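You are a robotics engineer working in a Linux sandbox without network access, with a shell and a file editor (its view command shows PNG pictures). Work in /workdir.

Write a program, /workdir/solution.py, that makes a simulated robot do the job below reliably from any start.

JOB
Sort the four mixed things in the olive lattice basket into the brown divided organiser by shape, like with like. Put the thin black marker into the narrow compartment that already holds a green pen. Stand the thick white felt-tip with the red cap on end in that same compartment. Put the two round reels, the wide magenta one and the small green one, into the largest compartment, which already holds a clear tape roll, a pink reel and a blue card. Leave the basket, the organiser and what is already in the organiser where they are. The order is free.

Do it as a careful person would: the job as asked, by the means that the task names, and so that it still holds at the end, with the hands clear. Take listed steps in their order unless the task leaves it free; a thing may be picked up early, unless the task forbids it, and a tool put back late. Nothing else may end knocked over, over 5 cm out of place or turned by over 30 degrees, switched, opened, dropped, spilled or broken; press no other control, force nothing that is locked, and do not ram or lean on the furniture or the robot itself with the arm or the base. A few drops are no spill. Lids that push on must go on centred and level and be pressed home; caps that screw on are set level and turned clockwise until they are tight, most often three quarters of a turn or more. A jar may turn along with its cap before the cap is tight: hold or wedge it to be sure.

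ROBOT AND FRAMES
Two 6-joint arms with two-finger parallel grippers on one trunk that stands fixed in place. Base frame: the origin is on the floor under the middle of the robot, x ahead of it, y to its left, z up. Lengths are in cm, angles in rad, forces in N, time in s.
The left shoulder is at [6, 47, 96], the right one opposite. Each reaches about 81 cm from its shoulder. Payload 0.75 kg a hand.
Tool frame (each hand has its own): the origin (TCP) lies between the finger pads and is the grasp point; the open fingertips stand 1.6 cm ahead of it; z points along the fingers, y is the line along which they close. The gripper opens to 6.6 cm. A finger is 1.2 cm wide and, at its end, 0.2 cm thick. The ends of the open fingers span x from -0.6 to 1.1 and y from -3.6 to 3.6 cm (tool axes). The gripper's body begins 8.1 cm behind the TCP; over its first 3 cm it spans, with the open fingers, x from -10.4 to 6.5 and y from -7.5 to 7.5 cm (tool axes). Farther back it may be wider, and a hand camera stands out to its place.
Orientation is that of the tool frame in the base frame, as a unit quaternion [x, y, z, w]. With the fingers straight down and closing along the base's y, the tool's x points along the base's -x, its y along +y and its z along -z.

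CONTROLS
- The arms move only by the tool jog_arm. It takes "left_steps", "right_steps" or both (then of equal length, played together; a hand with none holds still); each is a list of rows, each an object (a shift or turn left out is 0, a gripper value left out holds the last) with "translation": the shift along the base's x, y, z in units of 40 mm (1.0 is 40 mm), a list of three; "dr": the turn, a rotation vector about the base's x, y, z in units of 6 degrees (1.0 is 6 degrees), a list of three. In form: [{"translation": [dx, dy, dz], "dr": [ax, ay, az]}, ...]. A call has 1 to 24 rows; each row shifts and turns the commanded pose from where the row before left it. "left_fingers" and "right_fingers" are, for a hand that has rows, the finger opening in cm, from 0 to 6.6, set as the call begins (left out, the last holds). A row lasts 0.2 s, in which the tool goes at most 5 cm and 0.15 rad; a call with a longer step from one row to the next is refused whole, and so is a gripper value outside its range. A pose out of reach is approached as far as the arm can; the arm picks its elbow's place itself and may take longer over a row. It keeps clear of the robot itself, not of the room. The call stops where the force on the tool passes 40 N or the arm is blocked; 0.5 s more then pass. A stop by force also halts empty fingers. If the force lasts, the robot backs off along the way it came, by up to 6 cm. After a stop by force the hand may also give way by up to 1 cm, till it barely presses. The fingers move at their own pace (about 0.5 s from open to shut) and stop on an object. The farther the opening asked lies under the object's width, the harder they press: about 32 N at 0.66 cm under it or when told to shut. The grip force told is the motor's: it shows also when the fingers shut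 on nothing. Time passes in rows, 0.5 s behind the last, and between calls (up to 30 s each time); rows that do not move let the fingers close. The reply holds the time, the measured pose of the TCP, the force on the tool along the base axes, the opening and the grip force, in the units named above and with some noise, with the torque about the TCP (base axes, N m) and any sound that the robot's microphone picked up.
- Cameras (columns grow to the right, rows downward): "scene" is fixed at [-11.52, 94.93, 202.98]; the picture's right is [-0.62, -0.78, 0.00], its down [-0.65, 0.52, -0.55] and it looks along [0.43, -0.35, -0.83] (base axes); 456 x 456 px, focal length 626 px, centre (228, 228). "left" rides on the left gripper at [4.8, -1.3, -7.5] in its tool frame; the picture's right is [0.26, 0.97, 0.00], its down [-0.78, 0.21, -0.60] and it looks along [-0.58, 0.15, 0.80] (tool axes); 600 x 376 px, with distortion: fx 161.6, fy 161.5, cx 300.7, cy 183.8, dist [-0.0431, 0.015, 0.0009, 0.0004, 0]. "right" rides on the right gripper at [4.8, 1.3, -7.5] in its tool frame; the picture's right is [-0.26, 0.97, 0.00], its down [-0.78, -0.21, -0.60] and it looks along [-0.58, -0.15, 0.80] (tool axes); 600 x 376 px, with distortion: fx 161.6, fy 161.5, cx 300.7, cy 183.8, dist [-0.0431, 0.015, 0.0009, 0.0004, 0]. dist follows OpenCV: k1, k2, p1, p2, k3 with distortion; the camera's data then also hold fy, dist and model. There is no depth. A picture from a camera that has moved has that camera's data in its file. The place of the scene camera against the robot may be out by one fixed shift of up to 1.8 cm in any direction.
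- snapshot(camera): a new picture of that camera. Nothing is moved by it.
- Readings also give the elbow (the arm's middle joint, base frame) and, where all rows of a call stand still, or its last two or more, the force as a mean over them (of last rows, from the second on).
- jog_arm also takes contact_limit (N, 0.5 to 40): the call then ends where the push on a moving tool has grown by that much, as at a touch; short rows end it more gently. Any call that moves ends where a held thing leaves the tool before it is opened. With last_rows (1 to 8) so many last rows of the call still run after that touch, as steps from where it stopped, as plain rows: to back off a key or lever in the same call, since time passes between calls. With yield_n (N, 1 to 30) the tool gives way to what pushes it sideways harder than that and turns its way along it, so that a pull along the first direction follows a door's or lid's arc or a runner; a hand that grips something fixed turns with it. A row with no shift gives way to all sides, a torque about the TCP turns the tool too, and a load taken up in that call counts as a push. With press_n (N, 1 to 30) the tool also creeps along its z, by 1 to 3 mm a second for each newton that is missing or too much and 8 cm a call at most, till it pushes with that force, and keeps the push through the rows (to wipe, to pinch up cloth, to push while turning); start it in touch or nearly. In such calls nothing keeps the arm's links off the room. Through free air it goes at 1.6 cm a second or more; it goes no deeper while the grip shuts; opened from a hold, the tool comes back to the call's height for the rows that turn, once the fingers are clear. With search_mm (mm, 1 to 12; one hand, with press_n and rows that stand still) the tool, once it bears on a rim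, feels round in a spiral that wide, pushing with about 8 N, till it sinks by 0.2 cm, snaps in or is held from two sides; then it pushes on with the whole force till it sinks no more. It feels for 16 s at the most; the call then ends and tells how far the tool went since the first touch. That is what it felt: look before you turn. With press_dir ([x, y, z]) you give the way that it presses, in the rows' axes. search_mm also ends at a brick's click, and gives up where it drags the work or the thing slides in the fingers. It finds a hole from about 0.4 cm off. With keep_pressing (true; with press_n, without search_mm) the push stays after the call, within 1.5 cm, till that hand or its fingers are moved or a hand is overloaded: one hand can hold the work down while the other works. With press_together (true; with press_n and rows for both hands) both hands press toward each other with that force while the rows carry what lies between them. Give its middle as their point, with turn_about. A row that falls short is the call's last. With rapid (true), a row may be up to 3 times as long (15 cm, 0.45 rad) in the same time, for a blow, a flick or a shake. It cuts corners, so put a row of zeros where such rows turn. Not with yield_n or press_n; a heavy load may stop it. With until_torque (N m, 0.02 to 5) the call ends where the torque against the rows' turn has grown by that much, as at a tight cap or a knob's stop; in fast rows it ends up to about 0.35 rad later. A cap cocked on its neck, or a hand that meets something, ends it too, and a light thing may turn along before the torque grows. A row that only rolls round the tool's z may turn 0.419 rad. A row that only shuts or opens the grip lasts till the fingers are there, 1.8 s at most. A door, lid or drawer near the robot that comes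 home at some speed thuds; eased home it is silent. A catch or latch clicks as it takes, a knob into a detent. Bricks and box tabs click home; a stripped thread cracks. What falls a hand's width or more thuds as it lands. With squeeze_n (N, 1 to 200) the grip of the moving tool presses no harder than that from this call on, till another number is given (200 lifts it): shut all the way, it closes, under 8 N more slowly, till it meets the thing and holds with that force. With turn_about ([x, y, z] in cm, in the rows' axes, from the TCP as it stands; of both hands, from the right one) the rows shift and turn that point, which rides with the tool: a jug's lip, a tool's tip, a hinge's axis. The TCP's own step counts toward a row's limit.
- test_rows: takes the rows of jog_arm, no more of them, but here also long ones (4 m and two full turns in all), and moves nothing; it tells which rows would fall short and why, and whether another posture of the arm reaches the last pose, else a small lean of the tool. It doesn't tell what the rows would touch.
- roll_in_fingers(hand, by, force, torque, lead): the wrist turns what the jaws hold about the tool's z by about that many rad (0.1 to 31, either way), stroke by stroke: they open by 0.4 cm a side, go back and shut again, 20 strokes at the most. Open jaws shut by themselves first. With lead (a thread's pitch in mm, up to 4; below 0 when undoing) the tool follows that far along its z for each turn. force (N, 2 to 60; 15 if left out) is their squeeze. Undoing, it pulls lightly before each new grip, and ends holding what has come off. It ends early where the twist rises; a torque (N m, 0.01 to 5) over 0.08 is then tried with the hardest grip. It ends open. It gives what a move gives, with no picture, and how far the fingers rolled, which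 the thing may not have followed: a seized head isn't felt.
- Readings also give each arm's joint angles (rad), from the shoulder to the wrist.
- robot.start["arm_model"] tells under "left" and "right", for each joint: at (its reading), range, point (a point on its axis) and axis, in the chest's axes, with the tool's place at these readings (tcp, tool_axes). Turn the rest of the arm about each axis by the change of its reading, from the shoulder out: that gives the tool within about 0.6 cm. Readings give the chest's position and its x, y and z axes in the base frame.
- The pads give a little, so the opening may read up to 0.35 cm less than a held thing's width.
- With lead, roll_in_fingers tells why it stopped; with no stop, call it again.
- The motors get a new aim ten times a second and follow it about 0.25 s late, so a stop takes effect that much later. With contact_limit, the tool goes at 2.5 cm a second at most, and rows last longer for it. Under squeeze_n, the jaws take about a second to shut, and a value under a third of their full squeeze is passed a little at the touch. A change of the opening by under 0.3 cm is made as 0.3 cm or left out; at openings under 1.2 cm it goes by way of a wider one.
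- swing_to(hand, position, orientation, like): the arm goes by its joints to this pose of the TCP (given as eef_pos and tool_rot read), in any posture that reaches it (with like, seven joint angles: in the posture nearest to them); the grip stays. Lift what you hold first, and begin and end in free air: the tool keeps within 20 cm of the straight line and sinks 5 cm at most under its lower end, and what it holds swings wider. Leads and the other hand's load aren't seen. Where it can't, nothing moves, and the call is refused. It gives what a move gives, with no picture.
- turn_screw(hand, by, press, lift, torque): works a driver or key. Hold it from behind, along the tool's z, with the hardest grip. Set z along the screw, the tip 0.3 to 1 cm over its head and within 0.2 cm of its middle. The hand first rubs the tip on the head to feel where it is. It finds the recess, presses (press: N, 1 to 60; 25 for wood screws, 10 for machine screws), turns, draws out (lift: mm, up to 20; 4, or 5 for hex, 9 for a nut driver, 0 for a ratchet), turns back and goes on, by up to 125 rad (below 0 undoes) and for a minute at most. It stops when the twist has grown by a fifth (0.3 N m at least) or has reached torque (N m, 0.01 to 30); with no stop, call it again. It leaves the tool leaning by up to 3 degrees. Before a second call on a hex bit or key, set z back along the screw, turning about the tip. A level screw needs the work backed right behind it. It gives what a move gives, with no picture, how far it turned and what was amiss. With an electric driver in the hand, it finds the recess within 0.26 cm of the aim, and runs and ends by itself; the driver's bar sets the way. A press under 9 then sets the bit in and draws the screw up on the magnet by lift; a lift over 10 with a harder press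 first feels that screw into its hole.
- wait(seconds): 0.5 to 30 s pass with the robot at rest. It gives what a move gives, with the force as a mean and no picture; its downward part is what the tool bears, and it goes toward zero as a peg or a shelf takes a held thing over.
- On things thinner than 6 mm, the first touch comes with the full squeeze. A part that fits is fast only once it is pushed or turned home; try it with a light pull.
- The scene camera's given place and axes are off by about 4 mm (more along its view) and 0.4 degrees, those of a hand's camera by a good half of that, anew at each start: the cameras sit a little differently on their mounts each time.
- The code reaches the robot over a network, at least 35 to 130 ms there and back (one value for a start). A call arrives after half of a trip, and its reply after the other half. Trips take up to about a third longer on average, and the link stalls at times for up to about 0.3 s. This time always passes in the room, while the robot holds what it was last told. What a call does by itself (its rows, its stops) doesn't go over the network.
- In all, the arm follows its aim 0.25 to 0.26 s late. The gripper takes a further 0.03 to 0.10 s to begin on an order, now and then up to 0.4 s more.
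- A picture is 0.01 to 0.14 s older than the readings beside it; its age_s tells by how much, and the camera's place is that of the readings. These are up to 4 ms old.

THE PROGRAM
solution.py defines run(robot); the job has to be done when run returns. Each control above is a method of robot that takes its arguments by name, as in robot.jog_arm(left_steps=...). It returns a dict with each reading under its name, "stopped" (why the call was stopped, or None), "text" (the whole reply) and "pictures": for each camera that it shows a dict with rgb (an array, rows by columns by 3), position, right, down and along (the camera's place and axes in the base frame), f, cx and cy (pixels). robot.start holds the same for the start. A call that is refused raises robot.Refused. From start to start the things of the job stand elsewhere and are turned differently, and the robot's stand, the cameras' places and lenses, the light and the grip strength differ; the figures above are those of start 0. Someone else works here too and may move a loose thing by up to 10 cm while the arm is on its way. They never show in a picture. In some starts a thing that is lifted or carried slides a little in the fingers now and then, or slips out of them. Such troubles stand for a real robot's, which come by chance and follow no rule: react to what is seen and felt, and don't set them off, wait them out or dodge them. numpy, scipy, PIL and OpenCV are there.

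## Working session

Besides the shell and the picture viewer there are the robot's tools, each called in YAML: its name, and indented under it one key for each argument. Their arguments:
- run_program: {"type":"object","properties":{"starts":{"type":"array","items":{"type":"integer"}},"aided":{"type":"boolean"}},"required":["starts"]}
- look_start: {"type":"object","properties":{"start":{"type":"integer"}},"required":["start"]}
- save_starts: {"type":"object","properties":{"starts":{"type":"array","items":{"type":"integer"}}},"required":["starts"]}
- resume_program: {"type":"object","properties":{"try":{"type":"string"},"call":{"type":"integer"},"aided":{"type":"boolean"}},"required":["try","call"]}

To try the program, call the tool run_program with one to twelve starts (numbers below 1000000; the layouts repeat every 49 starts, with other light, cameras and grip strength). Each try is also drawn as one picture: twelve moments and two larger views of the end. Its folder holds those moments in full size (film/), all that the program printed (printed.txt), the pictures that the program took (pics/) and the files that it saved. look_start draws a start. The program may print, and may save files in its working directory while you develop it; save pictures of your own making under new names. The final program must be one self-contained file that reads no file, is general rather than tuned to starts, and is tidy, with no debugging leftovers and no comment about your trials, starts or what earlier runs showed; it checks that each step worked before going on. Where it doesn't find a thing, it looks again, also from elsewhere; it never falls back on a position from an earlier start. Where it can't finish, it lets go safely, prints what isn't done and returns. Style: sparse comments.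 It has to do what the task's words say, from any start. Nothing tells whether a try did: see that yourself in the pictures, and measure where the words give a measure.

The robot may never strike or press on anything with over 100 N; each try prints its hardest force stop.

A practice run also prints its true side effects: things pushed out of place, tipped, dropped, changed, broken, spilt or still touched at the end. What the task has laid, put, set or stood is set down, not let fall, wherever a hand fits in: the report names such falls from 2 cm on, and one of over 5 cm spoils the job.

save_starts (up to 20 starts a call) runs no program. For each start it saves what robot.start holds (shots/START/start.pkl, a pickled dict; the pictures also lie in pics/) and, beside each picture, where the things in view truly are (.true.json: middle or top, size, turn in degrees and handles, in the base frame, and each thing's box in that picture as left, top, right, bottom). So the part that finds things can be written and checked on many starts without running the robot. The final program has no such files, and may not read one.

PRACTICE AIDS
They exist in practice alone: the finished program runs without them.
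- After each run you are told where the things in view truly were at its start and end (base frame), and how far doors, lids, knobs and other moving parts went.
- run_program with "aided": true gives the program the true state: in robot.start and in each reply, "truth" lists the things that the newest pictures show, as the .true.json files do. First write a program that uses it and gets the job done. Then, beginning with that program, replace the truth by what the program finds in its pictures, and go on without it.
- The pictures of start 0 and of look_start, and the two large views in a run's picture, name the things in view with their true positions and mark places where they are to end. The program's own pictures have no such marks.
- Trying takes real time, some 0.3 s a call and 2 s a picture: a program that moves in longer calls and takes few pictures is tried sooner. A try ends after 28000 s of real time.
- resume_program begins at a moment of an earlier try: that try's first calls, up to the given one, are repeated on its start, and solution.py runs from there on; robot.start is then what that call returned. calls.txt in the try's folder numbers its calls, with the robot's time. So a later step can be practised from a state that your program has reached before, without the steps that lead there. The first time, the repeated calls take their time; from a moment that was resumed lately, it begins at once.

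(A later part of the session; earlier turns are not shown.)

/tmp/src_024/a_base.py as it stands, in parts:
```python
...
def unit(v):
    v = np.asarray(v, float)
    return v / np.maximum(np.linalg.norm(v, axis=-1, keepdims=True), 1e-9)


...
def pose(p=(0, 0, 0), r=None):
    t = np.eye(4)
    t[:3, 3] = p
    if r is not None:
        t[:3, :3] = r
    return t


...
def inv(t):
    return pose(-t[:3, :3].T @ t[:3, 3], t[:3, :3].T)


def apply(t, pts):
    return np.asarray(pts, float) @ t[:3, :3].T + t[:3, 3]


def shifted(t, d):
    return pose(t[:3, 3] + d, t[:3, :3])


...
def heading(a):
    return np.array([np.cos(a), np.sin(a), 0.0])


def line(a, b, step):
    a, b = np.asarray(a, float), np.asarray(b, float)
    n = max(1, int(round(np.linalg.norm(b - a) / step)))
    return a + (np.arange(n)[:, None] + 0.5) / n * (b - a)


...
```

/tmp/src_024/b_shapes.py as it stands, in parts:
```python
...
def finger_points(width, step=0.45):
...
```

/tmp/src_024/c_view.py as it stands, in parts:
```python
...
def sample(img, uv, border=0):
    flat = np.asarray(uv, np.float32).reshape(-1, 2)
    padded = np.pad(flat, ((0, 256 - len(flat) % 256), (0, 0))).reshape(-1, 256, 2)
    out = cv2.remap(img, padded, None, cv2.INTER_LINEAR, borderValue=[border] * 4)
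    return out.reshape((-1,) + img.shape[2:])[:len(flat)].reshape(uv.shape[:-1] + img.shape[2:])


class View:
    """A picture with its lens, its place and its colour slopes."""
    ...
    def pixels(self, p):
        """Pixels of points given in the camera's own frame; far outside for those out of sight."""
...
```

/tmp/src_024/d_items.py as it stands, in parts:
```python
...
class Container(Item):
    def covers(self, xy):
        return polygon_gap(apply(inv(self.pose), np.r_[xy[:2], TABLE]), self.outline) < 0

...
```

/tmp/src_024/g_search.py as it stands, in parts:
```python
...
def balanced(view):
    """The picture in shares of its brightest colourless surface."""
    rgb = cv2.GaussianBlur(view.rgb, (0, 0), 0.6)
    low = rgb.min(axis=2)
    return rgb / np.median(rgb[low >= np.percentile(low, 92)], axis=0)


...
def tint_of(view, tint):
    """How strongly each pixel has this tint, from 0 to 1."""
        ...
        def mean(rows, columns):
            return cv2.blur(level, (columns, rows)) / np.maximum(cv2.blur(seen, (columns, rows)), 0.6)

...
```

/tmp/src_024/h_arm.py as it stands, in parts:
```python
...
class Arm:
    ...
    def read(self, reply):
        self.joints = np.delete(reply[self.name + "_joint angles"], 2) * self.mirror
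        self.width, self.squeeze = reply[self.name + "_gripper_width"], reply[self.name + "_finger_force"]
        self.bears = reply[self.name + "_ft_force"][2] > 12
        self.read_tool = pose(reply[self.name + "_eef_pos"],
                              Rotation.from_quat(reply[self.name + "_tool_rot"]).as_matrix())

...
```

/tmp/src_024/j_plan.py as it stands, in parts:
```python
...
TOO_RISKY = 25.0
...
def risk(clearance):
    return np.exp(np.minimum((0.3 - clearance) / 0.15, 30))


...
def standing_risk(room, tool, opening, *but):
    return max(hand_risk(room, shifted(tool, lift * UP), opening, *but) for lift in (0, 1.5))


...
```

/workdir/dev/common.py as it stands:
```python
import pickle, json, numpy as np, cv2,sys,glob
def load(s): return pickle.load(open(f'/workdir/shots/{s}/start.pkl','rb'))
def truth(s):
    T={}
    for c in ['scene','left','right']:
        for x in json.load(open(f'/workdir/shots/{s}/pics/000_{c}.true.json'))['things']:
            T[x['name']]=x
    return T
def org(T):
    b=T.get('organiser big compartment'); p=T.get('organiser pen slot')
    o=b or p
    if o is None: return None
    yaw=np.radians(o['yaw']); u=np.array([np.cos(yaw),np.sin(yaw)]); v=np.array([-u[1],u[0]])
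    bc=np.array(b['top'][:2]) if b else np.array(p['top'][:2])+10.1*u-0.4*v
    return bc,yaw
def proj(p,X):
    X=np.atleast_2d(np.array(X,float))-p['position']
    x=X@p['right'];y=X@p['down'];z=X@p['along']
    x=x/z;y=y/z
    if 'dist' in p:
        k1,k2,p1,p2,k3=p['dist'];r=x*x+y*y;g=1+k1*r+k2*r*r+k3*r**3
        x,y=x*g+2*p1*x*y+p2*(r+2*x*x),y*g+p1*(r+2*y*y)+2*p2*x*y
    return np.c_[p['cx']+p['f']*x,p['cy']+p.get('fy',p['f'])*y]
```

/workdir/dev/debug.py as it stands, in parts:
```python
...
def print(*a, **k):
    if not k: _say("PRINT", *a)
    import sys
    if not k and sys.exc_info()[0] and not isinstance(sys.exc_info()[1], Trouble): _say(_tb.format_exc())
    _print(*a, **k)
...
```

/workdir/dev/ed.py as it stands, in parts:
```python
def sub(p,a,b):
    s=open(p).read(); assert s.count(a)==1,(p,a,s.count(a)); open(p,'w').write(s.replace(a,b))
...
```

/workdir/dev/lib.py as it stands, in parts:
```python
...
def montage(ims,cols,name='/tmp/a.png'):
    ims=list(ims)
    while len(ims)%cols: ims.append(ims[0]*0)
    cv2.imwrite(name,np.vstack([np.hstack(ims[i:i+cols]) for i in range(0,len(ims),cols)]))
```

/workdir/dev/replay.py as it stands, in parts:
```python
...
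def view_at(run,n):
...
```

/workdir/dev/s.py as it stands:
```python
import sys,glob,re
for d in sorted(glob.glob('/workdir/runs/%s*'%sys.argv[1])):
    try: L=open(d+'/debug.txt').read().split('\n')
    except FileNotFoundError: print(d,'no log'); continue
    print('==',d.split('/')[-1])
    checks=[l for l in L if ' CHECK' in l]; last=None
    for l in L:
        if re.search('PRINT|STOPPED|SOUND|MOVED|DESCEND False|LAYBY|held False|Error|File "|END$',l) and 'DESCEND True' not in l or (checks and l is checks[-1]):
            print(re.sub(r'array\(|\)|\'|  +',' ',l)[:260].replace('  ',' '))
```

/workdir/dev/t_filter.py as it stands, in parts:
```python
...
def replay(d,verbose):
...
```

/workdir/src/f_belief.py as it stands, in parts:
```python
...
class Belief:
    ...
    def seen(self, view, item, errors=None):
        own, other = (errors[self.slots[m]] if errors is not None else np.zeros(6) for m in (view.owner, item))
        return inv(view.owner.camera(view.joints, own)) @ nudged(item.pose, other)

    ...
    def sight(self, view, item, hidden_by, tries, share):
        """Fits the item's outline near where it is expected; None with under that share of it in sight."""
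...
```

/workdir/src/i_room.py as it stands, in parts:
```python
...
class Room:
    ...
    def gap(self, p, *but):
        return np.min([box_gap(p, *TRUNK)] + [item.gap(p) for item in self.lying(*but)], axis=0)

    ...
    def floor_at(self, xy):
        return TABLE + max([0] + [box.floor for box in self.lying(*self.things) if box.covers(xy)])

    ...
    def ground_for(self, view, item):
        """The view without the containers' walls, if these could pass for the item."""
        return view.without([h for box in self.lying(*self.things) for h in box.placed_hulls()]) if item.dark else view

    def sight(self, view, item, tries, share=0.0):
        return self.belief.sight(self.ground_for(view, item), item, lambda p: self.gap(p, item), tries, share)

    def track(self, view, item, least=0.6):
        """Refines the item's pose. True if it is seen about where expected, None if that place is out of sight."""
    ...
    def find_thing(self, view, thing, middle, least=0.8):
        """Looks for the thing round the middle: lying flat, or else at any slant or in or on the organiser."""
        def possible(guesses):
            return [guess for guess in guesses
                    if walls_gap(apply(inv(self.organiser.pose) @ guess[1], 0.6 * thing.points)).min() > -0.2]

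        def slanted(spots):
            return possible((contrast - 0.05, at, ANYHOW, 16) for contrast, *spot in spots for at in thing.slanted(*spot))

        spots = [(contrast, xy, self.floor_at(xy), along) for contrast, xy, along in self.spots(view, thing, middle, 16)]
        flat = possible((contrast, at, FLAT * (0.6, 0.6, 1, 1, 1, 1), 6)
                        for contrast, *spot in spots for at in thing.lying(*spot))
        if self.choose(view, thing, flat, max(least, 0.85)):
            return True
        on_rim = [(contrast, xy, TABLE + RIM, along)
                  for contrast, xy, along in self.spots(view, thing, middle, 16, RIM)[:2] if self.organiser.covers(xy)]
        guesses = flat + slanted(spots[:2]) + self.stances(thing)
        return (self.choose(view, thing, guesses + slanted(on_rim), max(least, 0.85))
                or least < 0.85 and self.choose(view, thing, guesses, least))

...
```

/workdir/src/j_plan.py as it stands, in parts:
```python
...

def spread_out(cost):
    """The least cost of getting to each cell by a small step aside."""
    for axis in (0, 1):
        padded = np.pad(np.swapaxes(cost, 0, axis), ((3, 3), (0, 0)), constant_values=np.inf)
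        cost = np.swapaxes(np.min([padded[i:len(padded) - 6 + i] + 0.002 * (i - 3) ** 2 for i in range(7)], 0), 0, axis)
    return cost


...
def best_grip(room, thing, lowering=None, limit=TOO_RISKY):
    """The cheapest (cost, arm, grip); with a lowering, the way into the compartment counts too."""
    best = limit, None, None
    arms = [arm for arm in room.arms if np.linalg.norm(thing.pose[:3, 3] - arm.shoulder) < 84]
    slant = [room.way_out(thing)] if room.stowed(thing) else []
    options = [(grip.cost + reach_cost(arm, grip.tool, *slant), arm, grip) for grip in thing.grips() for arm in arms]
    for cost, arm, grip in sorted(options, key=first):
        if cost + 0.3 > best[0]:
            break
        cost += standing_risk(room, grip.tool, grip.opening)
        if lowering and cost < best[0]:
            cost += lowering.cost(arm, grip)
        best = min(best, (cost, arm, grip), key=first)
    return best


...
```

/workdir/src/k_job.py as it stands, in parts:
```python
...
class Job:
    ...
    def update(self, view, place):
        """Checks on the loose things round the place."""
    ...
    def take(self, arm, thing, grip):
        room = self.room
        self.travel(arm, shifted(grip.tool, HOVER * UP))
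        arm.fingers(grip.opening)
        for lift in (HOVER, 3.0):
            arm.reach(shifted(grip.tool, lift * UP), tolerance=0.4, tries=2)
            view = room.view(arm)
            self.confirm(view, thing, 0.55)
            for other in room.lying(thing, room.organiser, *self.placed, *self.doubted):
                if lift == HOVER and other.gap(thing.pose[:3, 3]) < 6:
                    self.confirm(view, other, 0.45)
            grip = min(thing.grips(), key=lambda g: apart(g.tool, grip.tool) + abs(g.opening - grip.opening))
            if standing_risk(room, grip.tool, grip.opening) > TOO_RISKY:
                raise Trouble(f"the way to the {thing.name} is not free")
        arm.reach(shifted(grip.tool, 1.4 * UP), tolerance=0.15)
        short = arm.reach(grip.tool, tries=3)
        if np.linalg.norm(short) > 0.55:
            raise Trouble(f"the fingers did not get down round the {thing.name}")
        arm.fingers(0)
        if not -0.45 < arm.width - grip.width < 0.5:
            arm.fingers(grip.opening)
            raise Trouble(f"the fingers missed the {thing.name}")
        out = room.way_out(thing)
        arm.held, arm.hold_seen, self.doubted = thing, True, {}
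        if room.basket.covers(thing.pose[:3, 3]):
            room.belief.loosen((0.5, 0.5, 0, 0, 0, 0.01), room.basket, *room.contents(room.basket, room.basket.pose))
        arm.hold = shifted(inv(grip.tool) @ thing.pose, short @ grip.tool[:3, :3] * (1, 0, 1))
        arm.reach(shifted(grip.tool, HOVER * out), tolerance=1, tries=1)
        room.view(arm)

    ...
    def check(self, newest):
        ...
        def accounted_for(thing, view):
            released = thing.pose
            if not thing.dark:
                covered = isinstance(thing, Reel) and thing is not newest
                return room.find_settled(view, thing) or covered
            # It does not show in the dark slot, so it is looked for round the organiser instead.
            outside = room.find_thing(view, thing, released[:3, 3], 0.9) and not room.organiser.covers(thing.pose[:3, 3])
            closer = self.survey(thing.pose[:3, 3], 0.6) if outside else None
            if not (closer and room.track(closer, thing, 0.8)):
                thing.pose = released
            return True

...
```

```bash
cd /workdir && cat > dev/t_dark.py <<'E'
exec(open('/workdir/dev/replay.py').read())
import sys
def measure(view, at, thing):
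    place = inv(view.place) @ at
    axis = apply(place, line(*thing.ends*0.9, 0.4))
    aside = unit(np.cross(place[:3, 2], axis))
    raw = View.__new__(View); raw.__dict__.update(view.__dict__)
    g = view.rgb[..., :2].mean(axis=2)
    def at_(o):
        uv = view.pixels(axis + o*aside); return sample(g, uv), sample(view.free, uv) > .99
    m, ok = at_(0); l, okl = at_(1.0); r, okr = at_(-1.0)
    ok = ok & okl & okr
    if ok.sum() < 4: return None
    return round(float(np.mean((m < 0.6*np.minimum(l, r))[ok])),2), round(float(np.median((m/np.minimum(l, r))[ok])),2), int(ok.sum())
rng=np.random.default_rng(1)
for run in sys.argv[1:]:
  for d in sorted(glob.glob('/workdir/runs/'+run+'*')):
    name=d.split('/')[-1]; L=open(d+'/debug.txt').read().split('\n')
    views=[(i,int(l.split()[3])) for i,l in enumerate(L) if ' VIEW ' in l]
    tr=[]; fa=[]
    for (i,n),(j,_) in zip(views,views[1:]+[(len(L),0)]):
        blk=L[i:j]
        hit=[l for l in blk if re.search(r'(track|find_thing) black marker True',l)]
        if hit and any(' STATE ' in l for l in L[:i]):
            e=re.search(r'err \[(.*?)\]',hit[0])
            if e and np.linalg.norm([float(x) for x in e.group(1).split()])<2:
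                try: job,view,_=view_at(name,n)
                except Exception as ex: continue
                r=job.room; t=r.things[3]
                p=np.array([float(x) for x in re.search(r'\] \[(.*?)\] err',hit[0]).group(1).split()])
                if t.pose is None or np.linalg.norm(t.pose[:3,3]-p)>1.5:
                    t.pose=None
                    if not r.find_thing(view,t,p,0.7): continue
                else: r.track(view,t,0.5)
                tr.append(measure(view,t.pose,t))
    # false: last views
    for i,n in views[-1:]:
        job,view,_=view_at(name,n); r=job.room; t=r.things[3]
        if view.owner is r.scene: continue
        b=r.basket.pose
        for k in range(4):
            r.basket.pose=shifted(b,1.6*heading(k*np.pi/2)); t.pose=None
            if r.find_thing(view,t,b[:3,3],0.7): fa.append(measure(view,t.pose,t))
    print(name,'TRUE',tr,'FALSE',fa,flush=True)
E
cat dev/lib.py; timeout 550 python dev/t_dark.py 026 025
```

```text
import sys,os; sys.path.insert(0,'/workdir/dev')
from common import *
import glob as _g
for _f in sorted(_g.glob('/workdir/src/*.py')): exec(compile(open(_f).read(),_f,'exec'))
def tool(r,h): return pose(r[h+'_eef_pos'],Rotation.from_quat(r[h+'_tool_rot']).as_matrix())
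def draw(v,E,T,S=2,im=None,col=(0,255,0)):
    if im is None: im=cv2.resize(v.rgb[:,:,::-1].astype(np.uint8),None,fx=S,fy=S,interpolation=cv2.INTER_CUBIC)
    if len(E.p)==0: return im
    uv,n,s=edge_profiles(v,E,T,np.array([-.7,0,.7]))
    for q,k in zip(uv,s.max(1)):
        if sample(v.free,q[None])[0]>.9: cv2.circle(im,tuple(np.int32(((q+.5)*S-.5)*8)),6,col if k>.04 else (0,0,255),-1,shift=3)
    return im
def montage(ims,cols,name='/tmp/a.png'):
    ims=list(ims)
    while len(ims)%cols: ims.append(ims[0]*0)
    cv2.imwrite(name,np.vstack([np.hstack(ims[i:i+cols]) for i in range(0,len(ims),cols)]))
026_start140 TRUE [(0.88, 0.47, 17), (1.0, 0.43, 17), (0.82, 0.48, 17), (0.64, 0.5, 11), (0.94, 0.47, 17), (0.76, 0.49, 17), (0.82, 0.48, 17), (1.0, 0.36, 17), (1.0, 0.3, 17), (1.0, 0.37, 17), (1.0, 0.33, 17), (1.0, 0.3, 17)] FALSE [(0.29, 0.76, 14), (0.35, 0.87, 17)]
026_start149 TRUE [(0.88, 0.5, 17), (0.88, 0.45, 17), (1.0, 0.51, 17), (0.67, 0.48, 12), (1.0, 0.48, 17), (0.82, 0.49, 17), (1.0, 0.46, 17), (0.88, 0.51, 17), (0.41, 0.62, 17), (0.94, 0.4, 17), (1.0, 0.24, 17)] FALSE [(0.24, 1.17, 17), (0.33, 0.91, 12), (0.33, 0.86, 12), (0.0, 1.04, 17)]
026_start150 TRUE [(0.94, 0.47, 17), (1.0, 0.44, 17), (1.0, 0.48, 17), (0.59, 0.55, 17), (1.0, 0.47, 17), (1.0, 0.47, 17), (0.82, 0.56, 17), (0.71, 0.49, 17), (0.53, 0.58, 17)] FALSE [(0.62, 0.48, 16), (0.41, 0.71, 17), (0.18, 0.75, 17)]
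026_start155 TRUE [(0.94, 0.46, 17), (1.0, 0.42, 17), (0.53, 0.57, 17), (0.88, 0.47, 17), (0.35, 0.65, 17), (0.88, 0.47, 17), (0.94, 0.46, 17), (0.76, 0.58, 17)] FALSE [(0.36, 0.71, 14), (0.25, 0.73, 8), (0.31, 0.77, 13)]
026_start167 TRUE [(0.88, 0.55, 17), (1.0, 0.44, 17), (0.94, 0.5, 17), (0.35, 0.75, 17), (0.94, 0.53, 17), (1.0, 0.47, 17), (0.88, 0.47, 17), (0.88, 0.4, 17), (1.0, 0.34, 17), (0.47, 0.66, 17)] FALSE [None, (0.0, 1.15, 4)]
026_start170 TRUE [(0.65, 0.53, 17), (0.94, 0.48, 17), (0.88, 0.46, 17), (0.35, 0.81, 17), (0.94, 0.45, 17), (1.0, 0.43, 17), (1.0, 0.49, 17)] FALSE []
026_start172 TRUE [(1.0, 0.46, 17), (1.0, 0.47, 17), (0.82, 0.49, 17), (1.0, 0.5, 17), (0.94, 0.48, 17), (1.0, 0.46, 17), (0.59, 0.51, 17), (1.0, 0.33, 17), (1.0, 0.34, 17), (1.0, 0.34, 17)] FALSE [(0.75, 0.47, 4), (0.06, 0.87, 17), (0.29, 0.74, 17)]
026_start175 TRUE [(0.88, 0.52, 17), (1.0, 0.48, 17), (0.88, 0.5, 17), (0.38, 0.75, 16), (0.88, 0.52, 17), (1.0, 0.46, 17), (0.65, 0.53, 17)] FALSE [(0.55, 0.26, 11), None, (0.14, 1.42, 7), (0.4, 0.66, 10)]
026_start21 TRUE [(0.76, 0.5, 17), (0.88, 0.51, 17), (0.94, 0.49, 17), (0.71, 0.51, 17), (0.35, 0.77, 17), (0.53, 0.54, 17), (0.41, 0.7, 17), (0.41, 0.73, 17), (0.94, 0.4, 17), (0.59, 0.55, 17), (0.65, 0.54, 17), (1.0, 0.44, 17), (0.94, 0.4, 17), (1.0, 0.39, 17)] FALSE [(0.06, 0.82, 17), (0.06, 0.86, 17)]
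026_start33 TRUE [(0.88, 0.48, 17), (0.82, 0.44, 17), (0.82, 0.49, 17), (1.0, 0.42, 17), (0.82, 0.52, 17), (1.0, 0.44, 17), (0.71, 0.53, 17), (0.76, 0.49, 17), (1.0, 0.39, 17), (1.0, 0.4, 17)] FALSE [None, (0.18, 0.85, 17), (0.35, 0.74, 17), (0.06, 1.03, 17)]
026_start45 TRUE [(0.82, 0.51, 17), (1.0, 0.45, 17), (0.76, 0.48, 17), (0.29, 0.67, 17), (0.88, 0.49, 17), (1.0, 0.47, 17), (0.94, 0.53, 17), (1.0, 0.31, 17), (1.0, 0.3, 17), (1.0, 0.47, 17)] FALSE [(0.76, 0.41, 17), (0.53, 0.59, 17), (0.0, 1.18, 17)]
026_start46 TRUE [(0.88, 0.48, 17), (0.88, 0.44, 17), (0.82, 0.51, 17), (0.35, 0.77, 17), (0.94, 0.49, 17), (0.88, 0.48, 17), (1.0, 0.49, 17), (1.0, 0.35, 17), (1.0, 0.34, 17), (1.0, 0.31, 17)] FALSE [None, (0.0, 0.96, 17), (0.43, 0.71, 7), (0.0, 0.96, 17)]
025_start15 TRUE [(0.71, 0.56, 17), (0.82, 0.49, 17), (0.59, 0.52, 17), (0.29, 0.85, 17), (0.59, 0.51, 17), (0.47, 0.62, 17), (0.41, 0.68, 17)] FALSE [(0.2, 0.69, 10), (0.36, 0.7, 14), (0.22, 0.76, 9), (0.31, 0.75, 13)]
025_start16 TRUE [(0.88, 0.49, 17), (0.76, 0.45, 17), (0.65, 0.58, 17), (0.29, 0.79, 17), (0.65, 0.5, 17), (0.41, 0.69, 17), (0.35, 0.68, 17)] FALSE [(0.35, 0.68, 17), (0.41, 0.62, 17), (0.4, 0.86, 15)]
025_start17 TRUE [(0.53, 0.58, 17), (0.75, 0.56, 16), (0.82, 0.49, 17), (0.53, 0.59, 17), (0.29, 0.73, 17), (0.76, 0.53, 17), (0.88, 0.51, 17), (1.0, 0.37, 17)] FALSE [(0.0, 1.17, 17), (0.33, 1.23, 9), (0.24, 0.83, 17), (0.06, 1.02, 17)]
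025_start18 TRUE [(0.53, 0.54, 17), (0.76, 0.48, 17), (0.59, 0.57, 17), (0.35, 0.83, 17), (0.59, 0.59, 17), (0.35, 0.73, 17), (0.35, 0.72, 17)] FALSE [(0.35, 0.87, 17), (0.35, 0.84, 17)]
025_start19 TRUE [(0.82, 0.48, 17), (0.94, 0.43, 17), (0.76, 0.5, 17), (0.29, 0.68, 17), (0.76, 0.47, 17), (0.76, 0.46, 17), (1.0, 0.42, 17)] FALSE [(0.0, 0.98, 15), (0.12, 0.88, 17), (0.0, 0.99, 17)]
025_start22 TRUE [(0.71, 0.48, 17), (0.71, 0.5, 14), (0.65, 0.55, 17), (0.29, 0.78, 17), (0.71, 0.54, 17), (0.35, 0.65, 17), (0.41, 0.67, 17)] FALSE [(0.1, 0.75, 10), (0.24, 0.84, 17), (0.5, 0.58, 14), (0.19, 0.9, 16)]
025_start229 TRUE [(0.88, 0.48, 17), (1.0, 0.45, 17), (0.94, 0.51, 17), (0.29, 0.75, 17), (0.88, 0.51, 17), (1.0, 0.44, 17), (0.94, 0.53, 17), (1.0, 0.46, 17), (1.0, 0.37, 17), (1.0, 0.42, 17)] FALSE [(0.24, 0.77, 17)]
025_start24 TRUE [(0.82, 0.48, 17), (0.79, 0.48, 14), (0.76, 0.51, 17), (0.35, 0.83, 17), (0.53, 0.57, 17), (0.35, 0.66, 17), (0.24, 1.23, 17)] FALSE []
025_start26 TRUE [(0.82, 0.51, 17), (0.94, 0.48, 17), (0.82, 0.53, 17), (0.41, 0.74, 17), (0.65, 0.54, 17), (1.0, 0.45, 17), (1.0, 0.48, 17)] FALSE [(0.5, 0.56, 14), (0.53, 0.55, 17), (0.06, 0.79, 17), (0.0, 1.27, 17)]
025_start27 TRUE [(0.65, 0.49, 17), (0.71, 0.54, 17), (0.59, 0.59, 17), (0.29, 0.83, 17), (0.47, 0.64, 17), (0.41, 0.66, 17), (0.35, 0.71, 17)] FALSE [(0.08, 0.77, 12), (0.29, 0.84, 17)]
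025_start29 TRUE [(0.65, 0.53, 17), (0.62, 0.52, 13), (0.65, 0.52, 17), (0.35, 0.9, 17), (0.59, 0.56, 17), (0.47, 0.63, 17), (0.35, 0.7, 17)] FALSE [(0.41, 0.75, 17), (0.47, 0.65, 17), (0.29, 0.85, 17), (0.47, 0.79, 17)]
025_start30 TRUE [(0.65, 0.5, 17), (0.65, 0.55, 17), (0.71, 0.47, 17), (0.53, 0.57, 17), (0.41, 0.63, 17), (0.59, 0.51, 17), (0.53, 0.58, 17), (0.41, 0.67, 17)] FALSE [(0.47, 0.64, 17), (0.47, 0.63, 17), (0.24, 0.75, 17), (0.29, 0.75, 14)]/workdir/dev/t_dark.py:14: RuntimeWarning: divide by zero encountered in divide
  return round(float(np.mean((m < 0.6*np.minimum(l, r))[ok])),2), round(float(np.median((m/np.minimum(l, r))[ok])),2), int(ok.sum())
/workdir/dev/t_dark.py:14: RuntimeWarning: invalid value encountered in divide
  return round(float(np.mean((m < 0.6*np.minimum(l, r))[ok])),2), round(float(np.median((m/np.minimum(l, r))[ok])),2), int(ok.sum())
```

```bash
cd /workdir && cat dev/ed.py && python - <<'E'
exec(open('dev/ed.py').read())
sub(R,'''        return self.belief.sight(self.ground_for(view, item), item, lambda p: self.gap(p, item), tries, share)
''','''        seen = self.belief.sight(self.ground_for(view, item), item, lambda p: self.gap(p, item), tries, share)
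        in_lattice = seen and item.dark and self.basket.gap((view.place @ seen.place)[:3, 3]) < 0.9
        return None if in_lattice else seen
''')
sub(R,'''        spots = [(contrast, xy, self.floor_at(xy), along) for''','''        if thing.dark:
            self.track(view, self.basket)
        spots = [(contrast, xy, self.floor_at(xy), along) for''')
sub(P,'''def spread_out(cost):''','''def grip_risk(room, thing, grip):
    """The risk of touching anything with the open fingers, or of catching something else between them."""
    caught = risk(room.gap(apply(grip.tool, finger_points(0.0)), thing).min())
    return max(standing_risk(room, grip.tool, grip.opening), caught)


def spread_out(cost):''')
sub(P,'''        cost += standing_risk(room, grip.tool, grip.opening)
''','''        cost += grip_risk(room, thing, grip)
''')
sub(J,'''            if standing_risk(room, grip.tool, grip.opening) > TOO_RISKY:''','''            if grip_risk(room, thing, grip) > TOO_RISKY:''')
sub(J,'''        if not -0.45 < arm.width - grip.width < 0.5:''','''        if not -min(0.45, grip.width / 4) < arm.width - grip.width < 0.5:''')
sub(J,'''            outside = room.find_thing(view, thing, released[:3, 3], 0.9) and not room.organiser.covers(thing.pose[:3, 3])
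''','''            outside = (room.find_thing(view, thing, released[:3, 3], 0.9) and not room.organiser.covers(thing.pose[:3, 3])
                       and np.linalg.norm(gap(released, thing.pose)[:2]) < 12)
''')
E
sed -i 's/^def measure(view, at, thing):/def measure(view, at, thing):\n    return np.round(at[:2,3],1).tolist() if FA else 1/; s/^rng=.*/FA=False/; s/^    # false: last views/    FA=True/; s/^    tr=\[\]; fa=\[\]/    tr=[]; fa=[]; FA=False/' dev/t_dark.py; sed -i "s/if not r.find_thing(view,t,p,0.7): continue/if not r.find_thing(view,t,p,0.7): tr.append(0); continue/; s/else: r.track(view,t,0.5)/elif not r.track(view,t,0.5): tr.append(-n); continue/" dev/t_dark.py; timeout 560 python dev/t_dark.py 026 025_start1 025_start2
```

```text
def sub(p,a,b):
    s=open(p).read(); assert s.count(a)==1,(p,a,s.count(a)); open(p,'w').write(s.replace(a,b))
def between(p,a,b,new):
    s=open(p).read(); i=s.index(a); j=s.index(b,i) if b else len(s); open(p,'w').write(s[:i]+new+s[j:])
A,B,C,D,K,F,G,H,R,P,J=['/workdir/src/'+n+'.py' for n in 'a_base b_shapes c_view d_items e_kin f_belief g_search h_arm i_room j_plan k_job'.split()]
026_start140 TRUE [1, 1, 1, 1, 1, 1, 1, 1, 1, 1, 1, 1] FALSE [[34.2, 12.4], [37.4, 8.5], [31.8, 15.4]]
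026_start149 TRUE [1, 1, 1, 1, 1, 1, 1, 1, 1, 1, 1] FALSE [[44.0, 7.8], [39.2, 8.2], [32.3, 18.7]]
026_start150 TRUE [1, 1, 1, 1, 1, 1, 1, 1, 1, 0] FALSE [[44.3, 2.2], [53.7, 19.3]]
026_start155 TRUE [1, 1, 1, 1, 1, 1, 1, 1] FALSE [[29.3, 15.3], [57.4, 29.5]]
026_start167 TRUE [1, 1, 1, 1, 1, 1, 1, 1, 1, 1] FALSE [[36.6, 14.8]]
026_start170 TRUE [1, 1, 1, 1, 1, 1, 1] FALSE []
026_start172 TRUE [1, 1, 1, 1, 1, 1, 1, 1, 1, 1] FALSE [[51.1, 2.6], [54.4, -9.9]]
026_start175 TRUE [1, 1, 1, 1, 1, 1, 1] FALSE [[38.2, 24.5], [47.3, 21.8], [37.1, 16.3], [38.4, 23.6]]
026_start21 TRUE [1, 1, 1, 1, 1, 1, 1, 1, 1, 1, 1, 1, 1, 1] FALSE [[66.0, -49.4], [65.9, -49.4]]
026_start33 TRUE [1, 1, 1, 1, 1, 1, 1, 1, 1, 1] FALSE []
026_start45 TRUE [1, 1, 1, 1, 1, 1, 1, 1, 1, 1] FALSE [[50.8, 56.6], [54.6, 72.6], [49.3, 55.5]]
026_start46 TRUE [1, 1, 1, 1, 1, 1, 1, 1, 1, 1] FALSE [[60.2, 16.7], [60.0, 16.6], [60.2, 16.7]]
025_start15 TRUE [1, 1, 1, 1, 1, 1, 1] FALSE [[61.3, -59.9], [61.7, -59.6]]
025_start16 TRUE [1, 1, 1, 1, 1, 1, 1] FALSE [[60.6, -57.8], [55.5, -51.1]]
025_start17 TRUE [1, 1, 1, 1, 1, 1, 1, 1] FALSE [[44.8, 82.6], [41.4, 70.4], [44.9, 74.6]]
025_start18 TRUE [1, 1, 1, 1, 1, 1, 1] FALSE [[57.8, -55.1], [58.4, -55.9]]
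025_start19 TRUE [1, 1, 1, 1, 1, 1, 1] FALSE [[42.8, 88.0]]
025_start22 TRUE [1, 1, 1, 1, 1, 1, 1] FALSE [[51.1, -62.6], [67.4, -65.8], [56.1, -63.8]]
025_start229 TRUE [1, 1, 1, 1, 1, 1, 1, 1, 1, 1] FALSE []
025_start24 TRUE [1, 1, 1, 1, 1, 1, 1] FALSE []
025_start26 TRUE [1, 1, 1, 1, 1, 1, 1] FALSE [[52.2, 58.3], [58.9, 61.1], [61.6, 75.5], [57.6, 61.5]]
025_start27 TRUE [1, 1, 1, 1, 1, 1, 1] FALSE [[60.9, -58.6], [59.9, -57.1]]
025_start29 TRUE [1, 1, 1, 1, 1, 1, 1] FALSE [[67.7, -57.8]]
```

```bash
cd /workdir && python - <<'E'
s=open('dev/t_dark.py').read()
i=s.index('def measure'); j=s.index('FA=False')
s=s[:i]+'''ROWS=[]; CROPS=[]
def measure(view, at, thing):
    place = inv(view.place) @ at
    axis = apply(place, line(*thing.ends*0.85, 0.25))
    aside = unit(np.cross(place[:3, 2], axis))
    uv = view.pixels(axis + np.linspace(-.35,.35,5)[:,None,None]*aside)
    ok = sample(view.free, uv) > .99
    if ok.sum()<10: return None
    rgb = sample(balanced(view), uv)[ok]; tint=sample(tint_of(view,'black'),uv)[ok]
    r,g,b=np.median(rgb,0)
    seen=room_.sight(view,thing,4)
    ROWS.append((FA, seen.match if seen else 0, r, np.log((r+.02)/(b+.02)), np.mean(tint), np.percentile(tint,25), np.median(tint), abs(at[2,2])))
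    c=np.int32(np.clip(uv.reshape(-1,2).mean(0),60,(540,316))); im=view.rgb[c[1]-60:c[1]+60,c[0]-60:c[0]+60,::-1].astype(np.uint8); im=cv2.resize(im,None,fx=1.5,fy=1.5)
    for q in view.pixels(apply(place,thing.ends)): cv2.circle(im,tuple(np.int32((q-c+60)*1.5).tolist()),2,(0,0,255),-1)
    cv2.putText(im,'%.2f %.2f %.2f'%(ROWS[-1][1],ROWS[-1][3],ROWS[-1][6]),(2,14),0,.45,(0,255,255),1)
    if FA: CROPS.append(im)
    return 1
'''+s[j:]
s=s.replace("r=job.room; t=r.things[3]","r=room_=job.room; t=r.things[3]").replace("    print(name,'TRUE',tr,'FALSE',fa,flush=True)","")
s+='''
R_=np.array(ROWS,float); np.save('/tmp/dark.npy',R_); montage(CROPS[:56],8)
for f in (0,1): print(f,(R_[:,0]==f).sum()); print(np.percentile(R_[R_[:,0]==f][:,1:],[0,2,10,50,90,98,100],axis=0))
'''
open('dev/t_dark.py','w').write(s)
E
timeout 570 python dev/t_dark.py 026 025
```

```text
0 207
[[ 0.72  0.05 -0.12  0.28  0.17  0.21  0.  ]
 [ 0.81  0.13  0.    0.32  0.19  0.25  0.  ]
 [ 0.87  0.16  0.06  0.42  0.27  0.39  0.  ]
 [ 0.98  0.2   0.19  0.58  0.52  0.58  0.  ]
 [ 1.    0.3   0.29  0.68  0.62  0.69  0.  ]
 [ 1.    0.39  0.38  0.77  0.73  0.8   0.01]
 [ 1.    0.42  0.47  0.87  0.84  0.99  0.29]]
1 48
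[[0.55 0.19 0.05 0.11 0.   0.   0.  ]
 [0.66 0.2  0.08 0.13 0.   0.07 0.  ]
 [0.72 0.2  0.11 0.22 0.13 0.24 0.  ]
 [0.84 0.31 0.28 0.37 0.25 0.37 0.  ]
 [0.95 0.4  0.7  0.47 0.4  0.51 0.05]
 [0.97 0.55 1.29 0.51 0.46 0.58 0.12]
 [1.   0.62 1.3  0.57 0.51 0.6  0.26]]
```

View /tmp/a.png

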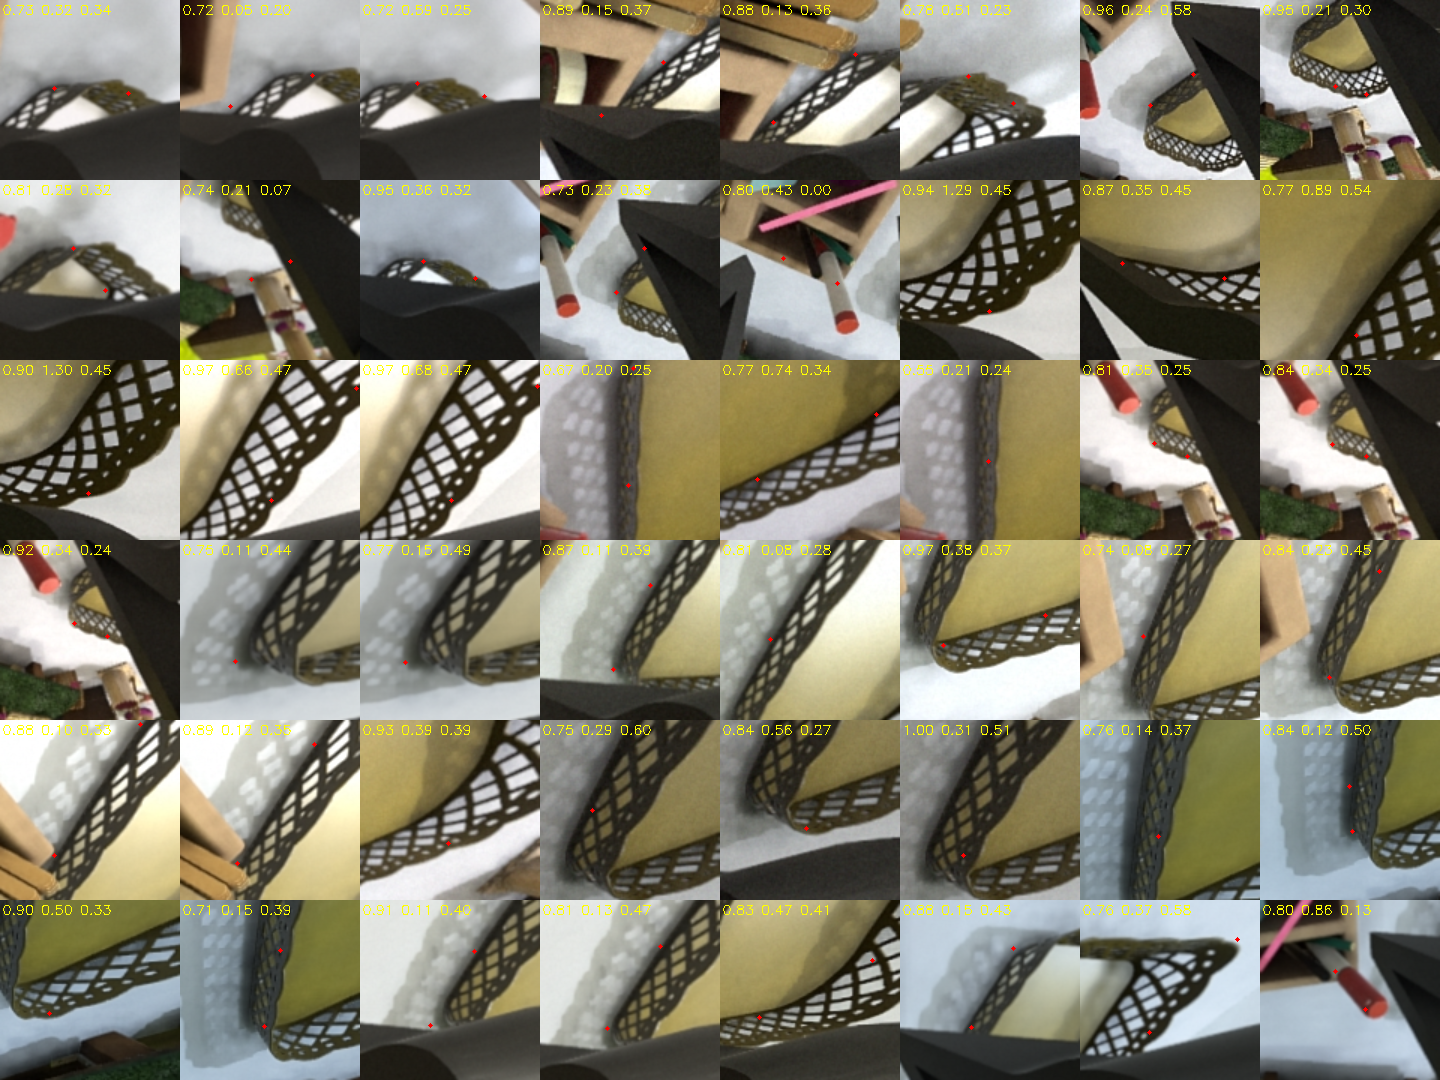

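```bash
cd /workdir && python - <<'E'
exec(open('dev/ed.py').read())
sub(R,"        return None if in_lattice else seen\n","        return seen._replace(match=0.0) if in_lattice else seen\n")
E
grep -h "PRINT" runs/0[12]*/debug.txt | sed 's/.*PRINT //' | sort | uniq -c | sort -rn; grep -l "slipped\|SOUND" runs/0*/debug.txt; grep -H "SOUND" runs/0[12]*/debug.txt | cut -c1-100 | head -30; python dev/s.py 026_start21 | cut -c1-150;  python dev/s.py 026_start33 | cut -c1-150; python dev/s.py 026_start4 | cut -c1-150
```

```text
     17 Note: there is no safe grip on the white felt-tip.
     16 Note: the fingers missed the green reel.
     16 Note: the fingers did not get down round the green reel.
     15 Note: the green reel seems to have been moved.
      9 Note: the fingers missed the black marker.
      9 Note: the fingers did not get down round the magenta reel.
      8 Note: the black marker is not to be found.
      7 Note: the fingers did not get down round the white felt-tip.
      7 Note: the fingers did not get down round the black marker.
      6 Note: the white felt-tip is not to be found.
      5 Note: there is no safe grip on the black marker.
      5 Note: the white felt-tip seems to have been moved.
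      5 Not done: the white felt-tip is not in its place.
      5 Not done: the green reel is not in its place.
      5 Not done: the black marker is not in its place.
      4 Note: there is no safe grip on the magenta reel.
      4 Note: the basket seems to have been moved.
      4 Note: the arm was stopped (stopped in row 7 (left hand): the force on the tool passed its limit at 40 N (the readings are from after the stop) (hand on the other arm); the commanded pose is now the measured one).
      3 Note: the magenta reel seems to have been moved.
      3 Note: the black marker seems to have been moved.
      3 Note: a pose is out of the arm's range.
      3 Not done: the magenta reel is not in its place.
      2 Note: the black marker slipped out.
      2 Note: the arm was stopped (stopped in row 5 (left hand): the force on the tool passed its limit at 40 N (the readings are from after the stop); the commanded pose is now the measured one).
      2 Note: the arm was stopped (stopped in row 3 (left hand): the force on the tool passed its limit at 40 N (the readings are from after the stop) (hand on the other arm); the commanded pose is now the measured one).
      2 Note: the arm was stopped (stopped in row 14 (left hand): the force on the tool passed its limit at 40 N (the readings are from after the stop) (hand on the other arm); the commanded pose is now the measured one).
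      1 waited [('marker pen', (array([-10.84,  -2.21,   5.3 ]), 'yaw', -114.0, 'tilt', 133)), ('black marker', (array([-11.2,   0.3,   3.7]), 'yaw', -102.0, 'tilt', 65)), ('green pen', (array([-8.69,  0.55,  3.2 ]), 'yaw', -93.0, 'tilt', 57))]
      1 up ([39.1, -75.3, 79.0], 12) [ 36.91 -75.83  80.9 ] 2.64
      1 up ([38.9, -75.5, 77.4], 0) [ 37.07 -75.86  80.8 ] 2.64
      1 parked [('marker pen', (array([-10.84,  -2.21,   5.3 ]), 'yaw', -114.0, 'tilt', 133)), ('black marker', (array([-11.2,   0.3,   3.7]), 'yaw', -102.0, 'tilt', 65)), ('green pen', None)]
      1 opened [('marker pen', (array([-11.26,  -3.1 ,   6.8 ]), 'yaw', -110.0, 'tilt', 100)), ('black marker', (array([-11.  ,  -0.01,   3.8 ]), 'yaw', -126.0, 'tilt', 71)), ('green pen', (array([-9.22, -1.14,  3.7 ]), 'yaw', -94.0, 'tilt', 45))]
      1 open ([39.1, -75.3, 78.4], 13) [ 36.94 -75.86  80.33] 2.64
      1 down 0.8 ([39.0, -75.4, 77.4], 0) [ 36.8  -75.81  79.37] 2.65
      1 down 0.5 ([39.0, -75.3, 78.0], 12) [ 36.87 -75.81  79.82] 2.64
      1 before [('marker pen', (array([-11.06,  -3.11,   6.8 ]), 'yaw', -97.0, 'tilt', 99)), ('black marker', (array([-10.49,   0.38,   3.9 ]), 'yaw', -120.0, 'tilt', 79)), ('green pen', (array([-9.22, -1.14,  3.7 ]), 'yaw', -94.0, 'tilt', 45))]
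      1 before [('marker pen', (array([-10.84,  -2.21,   5.3 ]), 'yaw', -114.0, 'tilt', 133)), ('black marker', (array([-11.2,   0.3,   3.7]), 'yaw', -102.0, 'tilt', 65)), ('green pen', (array([-8.69,  0.55,  3.2 ]), 'yaw', -93.0, 'tilt', 57))]
      1 before ([38.8, -75.5, 78.5], 11) [ 36.89 -75.86  80.28] 1.84
      1 away [('marker pen', (array([-11.26,  -3.1 ,   6.8 ]), 'yaw', -110.0, 'tilt', 100)), ('black marker', (array([-10.91,  -0.41,   3.7 ]), 'yaw', -120.0, 'tilt', 70)), ('green pen', (array([-9.22, -1.14,  3.7 ]), 'yaw', -94.0, 'tilt', 45))]
      1 above [('marker pen', (array([-10.84,  -2.21,   5.3 ]), 'yaw', -114.0, 'tilt', 133)), ('black marker', (array([-11.2,   0.3,   3.7]), 'yaw', -102.0, 'tilt', 65)), ('green pen', (array([-8.69,  0.55,  3.2 ]), 'yaw', -93.0, 'tilt', 57))]
      1 Note: the way to the green reel is not free.
      1 Note: the green reel slipped out.
      1 Note: the fingers missed the magenta reel.
      1 Note: the arm was stopped (stopped in row 7 (left hand): the force on the tool passed its limit at 40 N (the readings are from after the stop); the commanded pose is now the measured one).
      1 Note: the arm was stopped (stopped in row 4 (left hand): the force on the tool passed its limit at 41 N (the readings are from after the stop); the commanded pose is now the measured one).
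      1 Note: the arm was stopped (stopped in row 4 (left hand): the force on the tool passed its limit at 40 N (the readings are from after the stop); the commanded pose is now the measured one).
      1 Note: the arm was stopped (stopped in row 4 (left hand): the force on the tool passed its limit at 40 N (the readings are from after the stop) (hand on the other arm); the commanded pose is now the measured one).
      1 Note: the arm was stopped (stopped in row 24 (left hand): the arm was blocked (hand on the other arm); the commanded pose is now the measured one).
      1 Note: the arm was stopped (stopped in row 22 (right hand): the force on the tool passed its limit at 40 N (the readings are from after the stop); the commanded pose is now the measured one).
      1 Note: the arm was stopped (stopped in row 20 (left hand): the force on the tool passed its limit at 40 N (the readings are from after the stop) (hand on the other arm); the commanded pose is now the measured one).
      1 Note: the arm was stopped (stopped in row 18 (left hand): the force on the tool passed its limit at 40 N (the readings are from after the stop) (hand on the other arm); the commanded pose is now the measured one).
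      1 Note: the arm was stopped (stopped in row 15 (left hand): the force on the tool passed its limit at 40 N (the readings are from after the stop) (hand on the other arm); the commanded pose is now the measured one).
      1 Note: the arm was stopped (stopped in row 11 (left hand): the force on the tool passed its limit at 40 N (the readings are from after the stop) (hand on the other arm); the commanded pose is now the measured one).
      1 Note: the arm was stopped (stopped in row 10 (right hand): the force on the tool passed its limit at 40 N (the readings are from after the stop); the commanded pose is now the measured one).
      1 Note: the arm was stopped (stopped in row 10 (left hand): the force on the tool passed its limit at 40 N (the readings are from after the stop) (hand on the other arm); the commanded pose is now the measured one).
      1 Note: the arm was stopped (stopped in row 1 (right hand): the force on the tool passed its limit at 40 N (the readings are from after the stop); the commanded pose is now the measured one).
      1 Not done: []
      1 CASE 1.3 200 depth 1.23 w 2.02 z 77.1 
      1 CASE 1.3 200 depth 1.10 w 1.90 z 77.1 
      1 CASE 1.3 200 depth 0.92 w 1.86 z 77.1 
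      1 CASE 1.3 10 depth 1.38 w 1.97 z 77.1 
      1 CASE 1.3 10 depth 1.28 w 1.97 z 77.1 
      1 CASE 1.3 10 depth 1.24 w 2.04 z 77.1 
      1 CASE 1.1 200 depth 0.92 w 1.90 z 77.1 
      1 CASE 1.1 200 depth 0.90 w 1.93 z 77.1 
      1 CASE 1.1 200 depth 0.87 w 1.94 z 77.1 
      1 CASE 1.1 10 depth 1.11 w 1.98 z 77.1 
      1 CASE 1.1 10 depth 1.07 w 1.96 z 77.1 
      1 CASE 1.1 10 depth 1.02 w 1.96 z 77.1 
      1 CASE 0.75 200 depth 0.83 w 1.88 z 77.1 
      1 CASE 0.75 200 depth 0.70 w 1.86 z 77.1 
      1 CASE 0.75 200 depth 0.68 w 1.86 z 77.1 
      1 CASE 0.75 10 depth 0.75 w 1.90 z 77.1 
      1 CASE 0.75 10 depth 0.67 w 1.94 z 77.1 
      1 CASE 0.75 10 depth 0.60 w 1.88 z 77.1 
runs/018_start11/debug.txt
runs/019_start74/debug.txt
runs/019_start77/debug.txt
runs/019_start82/debug.txt
runs/026_start175/debug.txt
runs/018_start11/debug.txt:   62 c24 SOUND ['heard: thud']
runs/019_start77/debug.txt:  777 c312 SOUND ['heard: thud, thud, thud, thud']
runs/026_start175/debug.txt:  465 c266 SOUND ['heard: thud']
== 026_start21
 61 c25 MOVED olive lattice basket [-0.4 -0.2 0. ]
 136 c76 PRINT Note: the green reel seems to have been moved.
 312 c185 LAYBY 3.2 [ 54.53 -58.31 78.42] 1.9s
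 335 c199 MOVED olive lattice basket [-0.5 0.6 0. ]
 335 c199 LAYBY 3.2 [ 51.59 -56.64 78.37] 0.8s
 359 c211 LAYBY 2.6 [ 54.53 -58.31 78.42] 1.3s
 384 c226 LAYBY 2.7 [ 54.51 -58.19 78.39] 1.1s
 424 c250 MOVED olive lattice basket [0.6 0.2 0. ]
 484 c295 CHECK [( magenta , ( [-1.86, -0.77, 0.8 ] , yaw , -14.0, tilt , 0 , ( green , ( [-1.94, -0.47, 2.6 ] , yaw , -137.0, tilt , 0 , ( red , ( [-
 490 c296 END
== 026_start33
 31 c12 LAYBY 8.8 [27.58 26.26 78.66] 19.1s
 166 c79 LAYBY 3.9 [27.31 27.07 78.55] 20.5s
 288 c141 LAYBY 7.7 [30.32 27. 78.3 ] 11.1s
 370 c191 DESCEND False
 431 c237 MOVED organiser big compartment [0.2 0. 0. ]
 447 c242 LAYBY 5.3 [26.09 7. 78.15] 42.3s
 493 c253 LAYBY 4.1 [28.15 7. 78.22] 40.4s
 646 c327 CHECK [( magenta , ( [-1.72, -0.87, 0.8 ] , yaw , -137.0, tilt , 0 , ( green , ( [-1.51, -0.47, 2.6 ] , yaw , 134.0, tilt , 0 , ( red , ( [-
 656 c329 END
== 026_start45
 92 c47 DESCEND False
 316 c211 LAYBY 3.1 [48.77 49.13 78.15] 23.3s
 356 c221 MOVED olive lattice basket [-0.3 -0.5 0. ]
 356 c221 LAYBY 3.0 [48.71 49.1 78.2 ] 21.5s
 452 c265 DESCEND False
 517 c315 CHECK [( magenta , ( [-1.44, -0.65, 0.8 ] , yaw , -151.0, tilt , 0 , ( green , ( [-1.58, -0.27, 2.6 ] , yaw , 29.0, tilt , 0 , ( red , ( [-1
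 524 c316 END
== 026_start46
 28 c11 LAYBY 4.5 [42.9 -1.12 78.66] 12.4s
 67 c24 MOVED olive lattice basket [-0.2 -0.5 0. ]
 67 c24 LAYBY 3.4 [42.97 -0.96 78.62] 4.4s
 225 c110 LAYBY 1.7 [38.91 0.69 78.55] 10.2s
 255 c123 LAYBY 1.3 [38.84 0.72 78.51] 6.3s
 366 c179 LAYBY 5.1 [42.22 14.35 78.75] 2.8s
 398 c197 MOVED olive lattice basket [-0.6 0.2 0. ]
 485 c253 MOVED green pen [ 0.5 -1.4 -0.9]
 507 c267 MOVED organiser big compartment [-0.3 0.3 0. ]
 507 c267 MOVED green pen [-0.6 0.3 0. ]
 507 c267 MOVED pink ribbon [-0.1 0.3 0. ]
 507 c267 MOVED blue card sheet [-0.3 0.2 -0.1]
 507 c267 MOVED narrow tape roll [-0.3 0.2 0. ]
 595 c319 LAYBY 1.5 [38.62 1. 77.97] 41.2s
 645 c334 MOVED olive lattice basket [-0.6 0. 0. ]
 645 c334 LAYBY 2.8 [38.79 1.8 78.07] 35.4s
 779 c396 CHECK [( magenta , ( [-2.54, -0.88, 0.8 ] , yaw , 88.0, tilt , 0 , ( green , ( [-2.21, -0.49, 2.6 ] , yaw , -93.0, tilt , 0 , ( red , ( [-10
 786 c397 END
```

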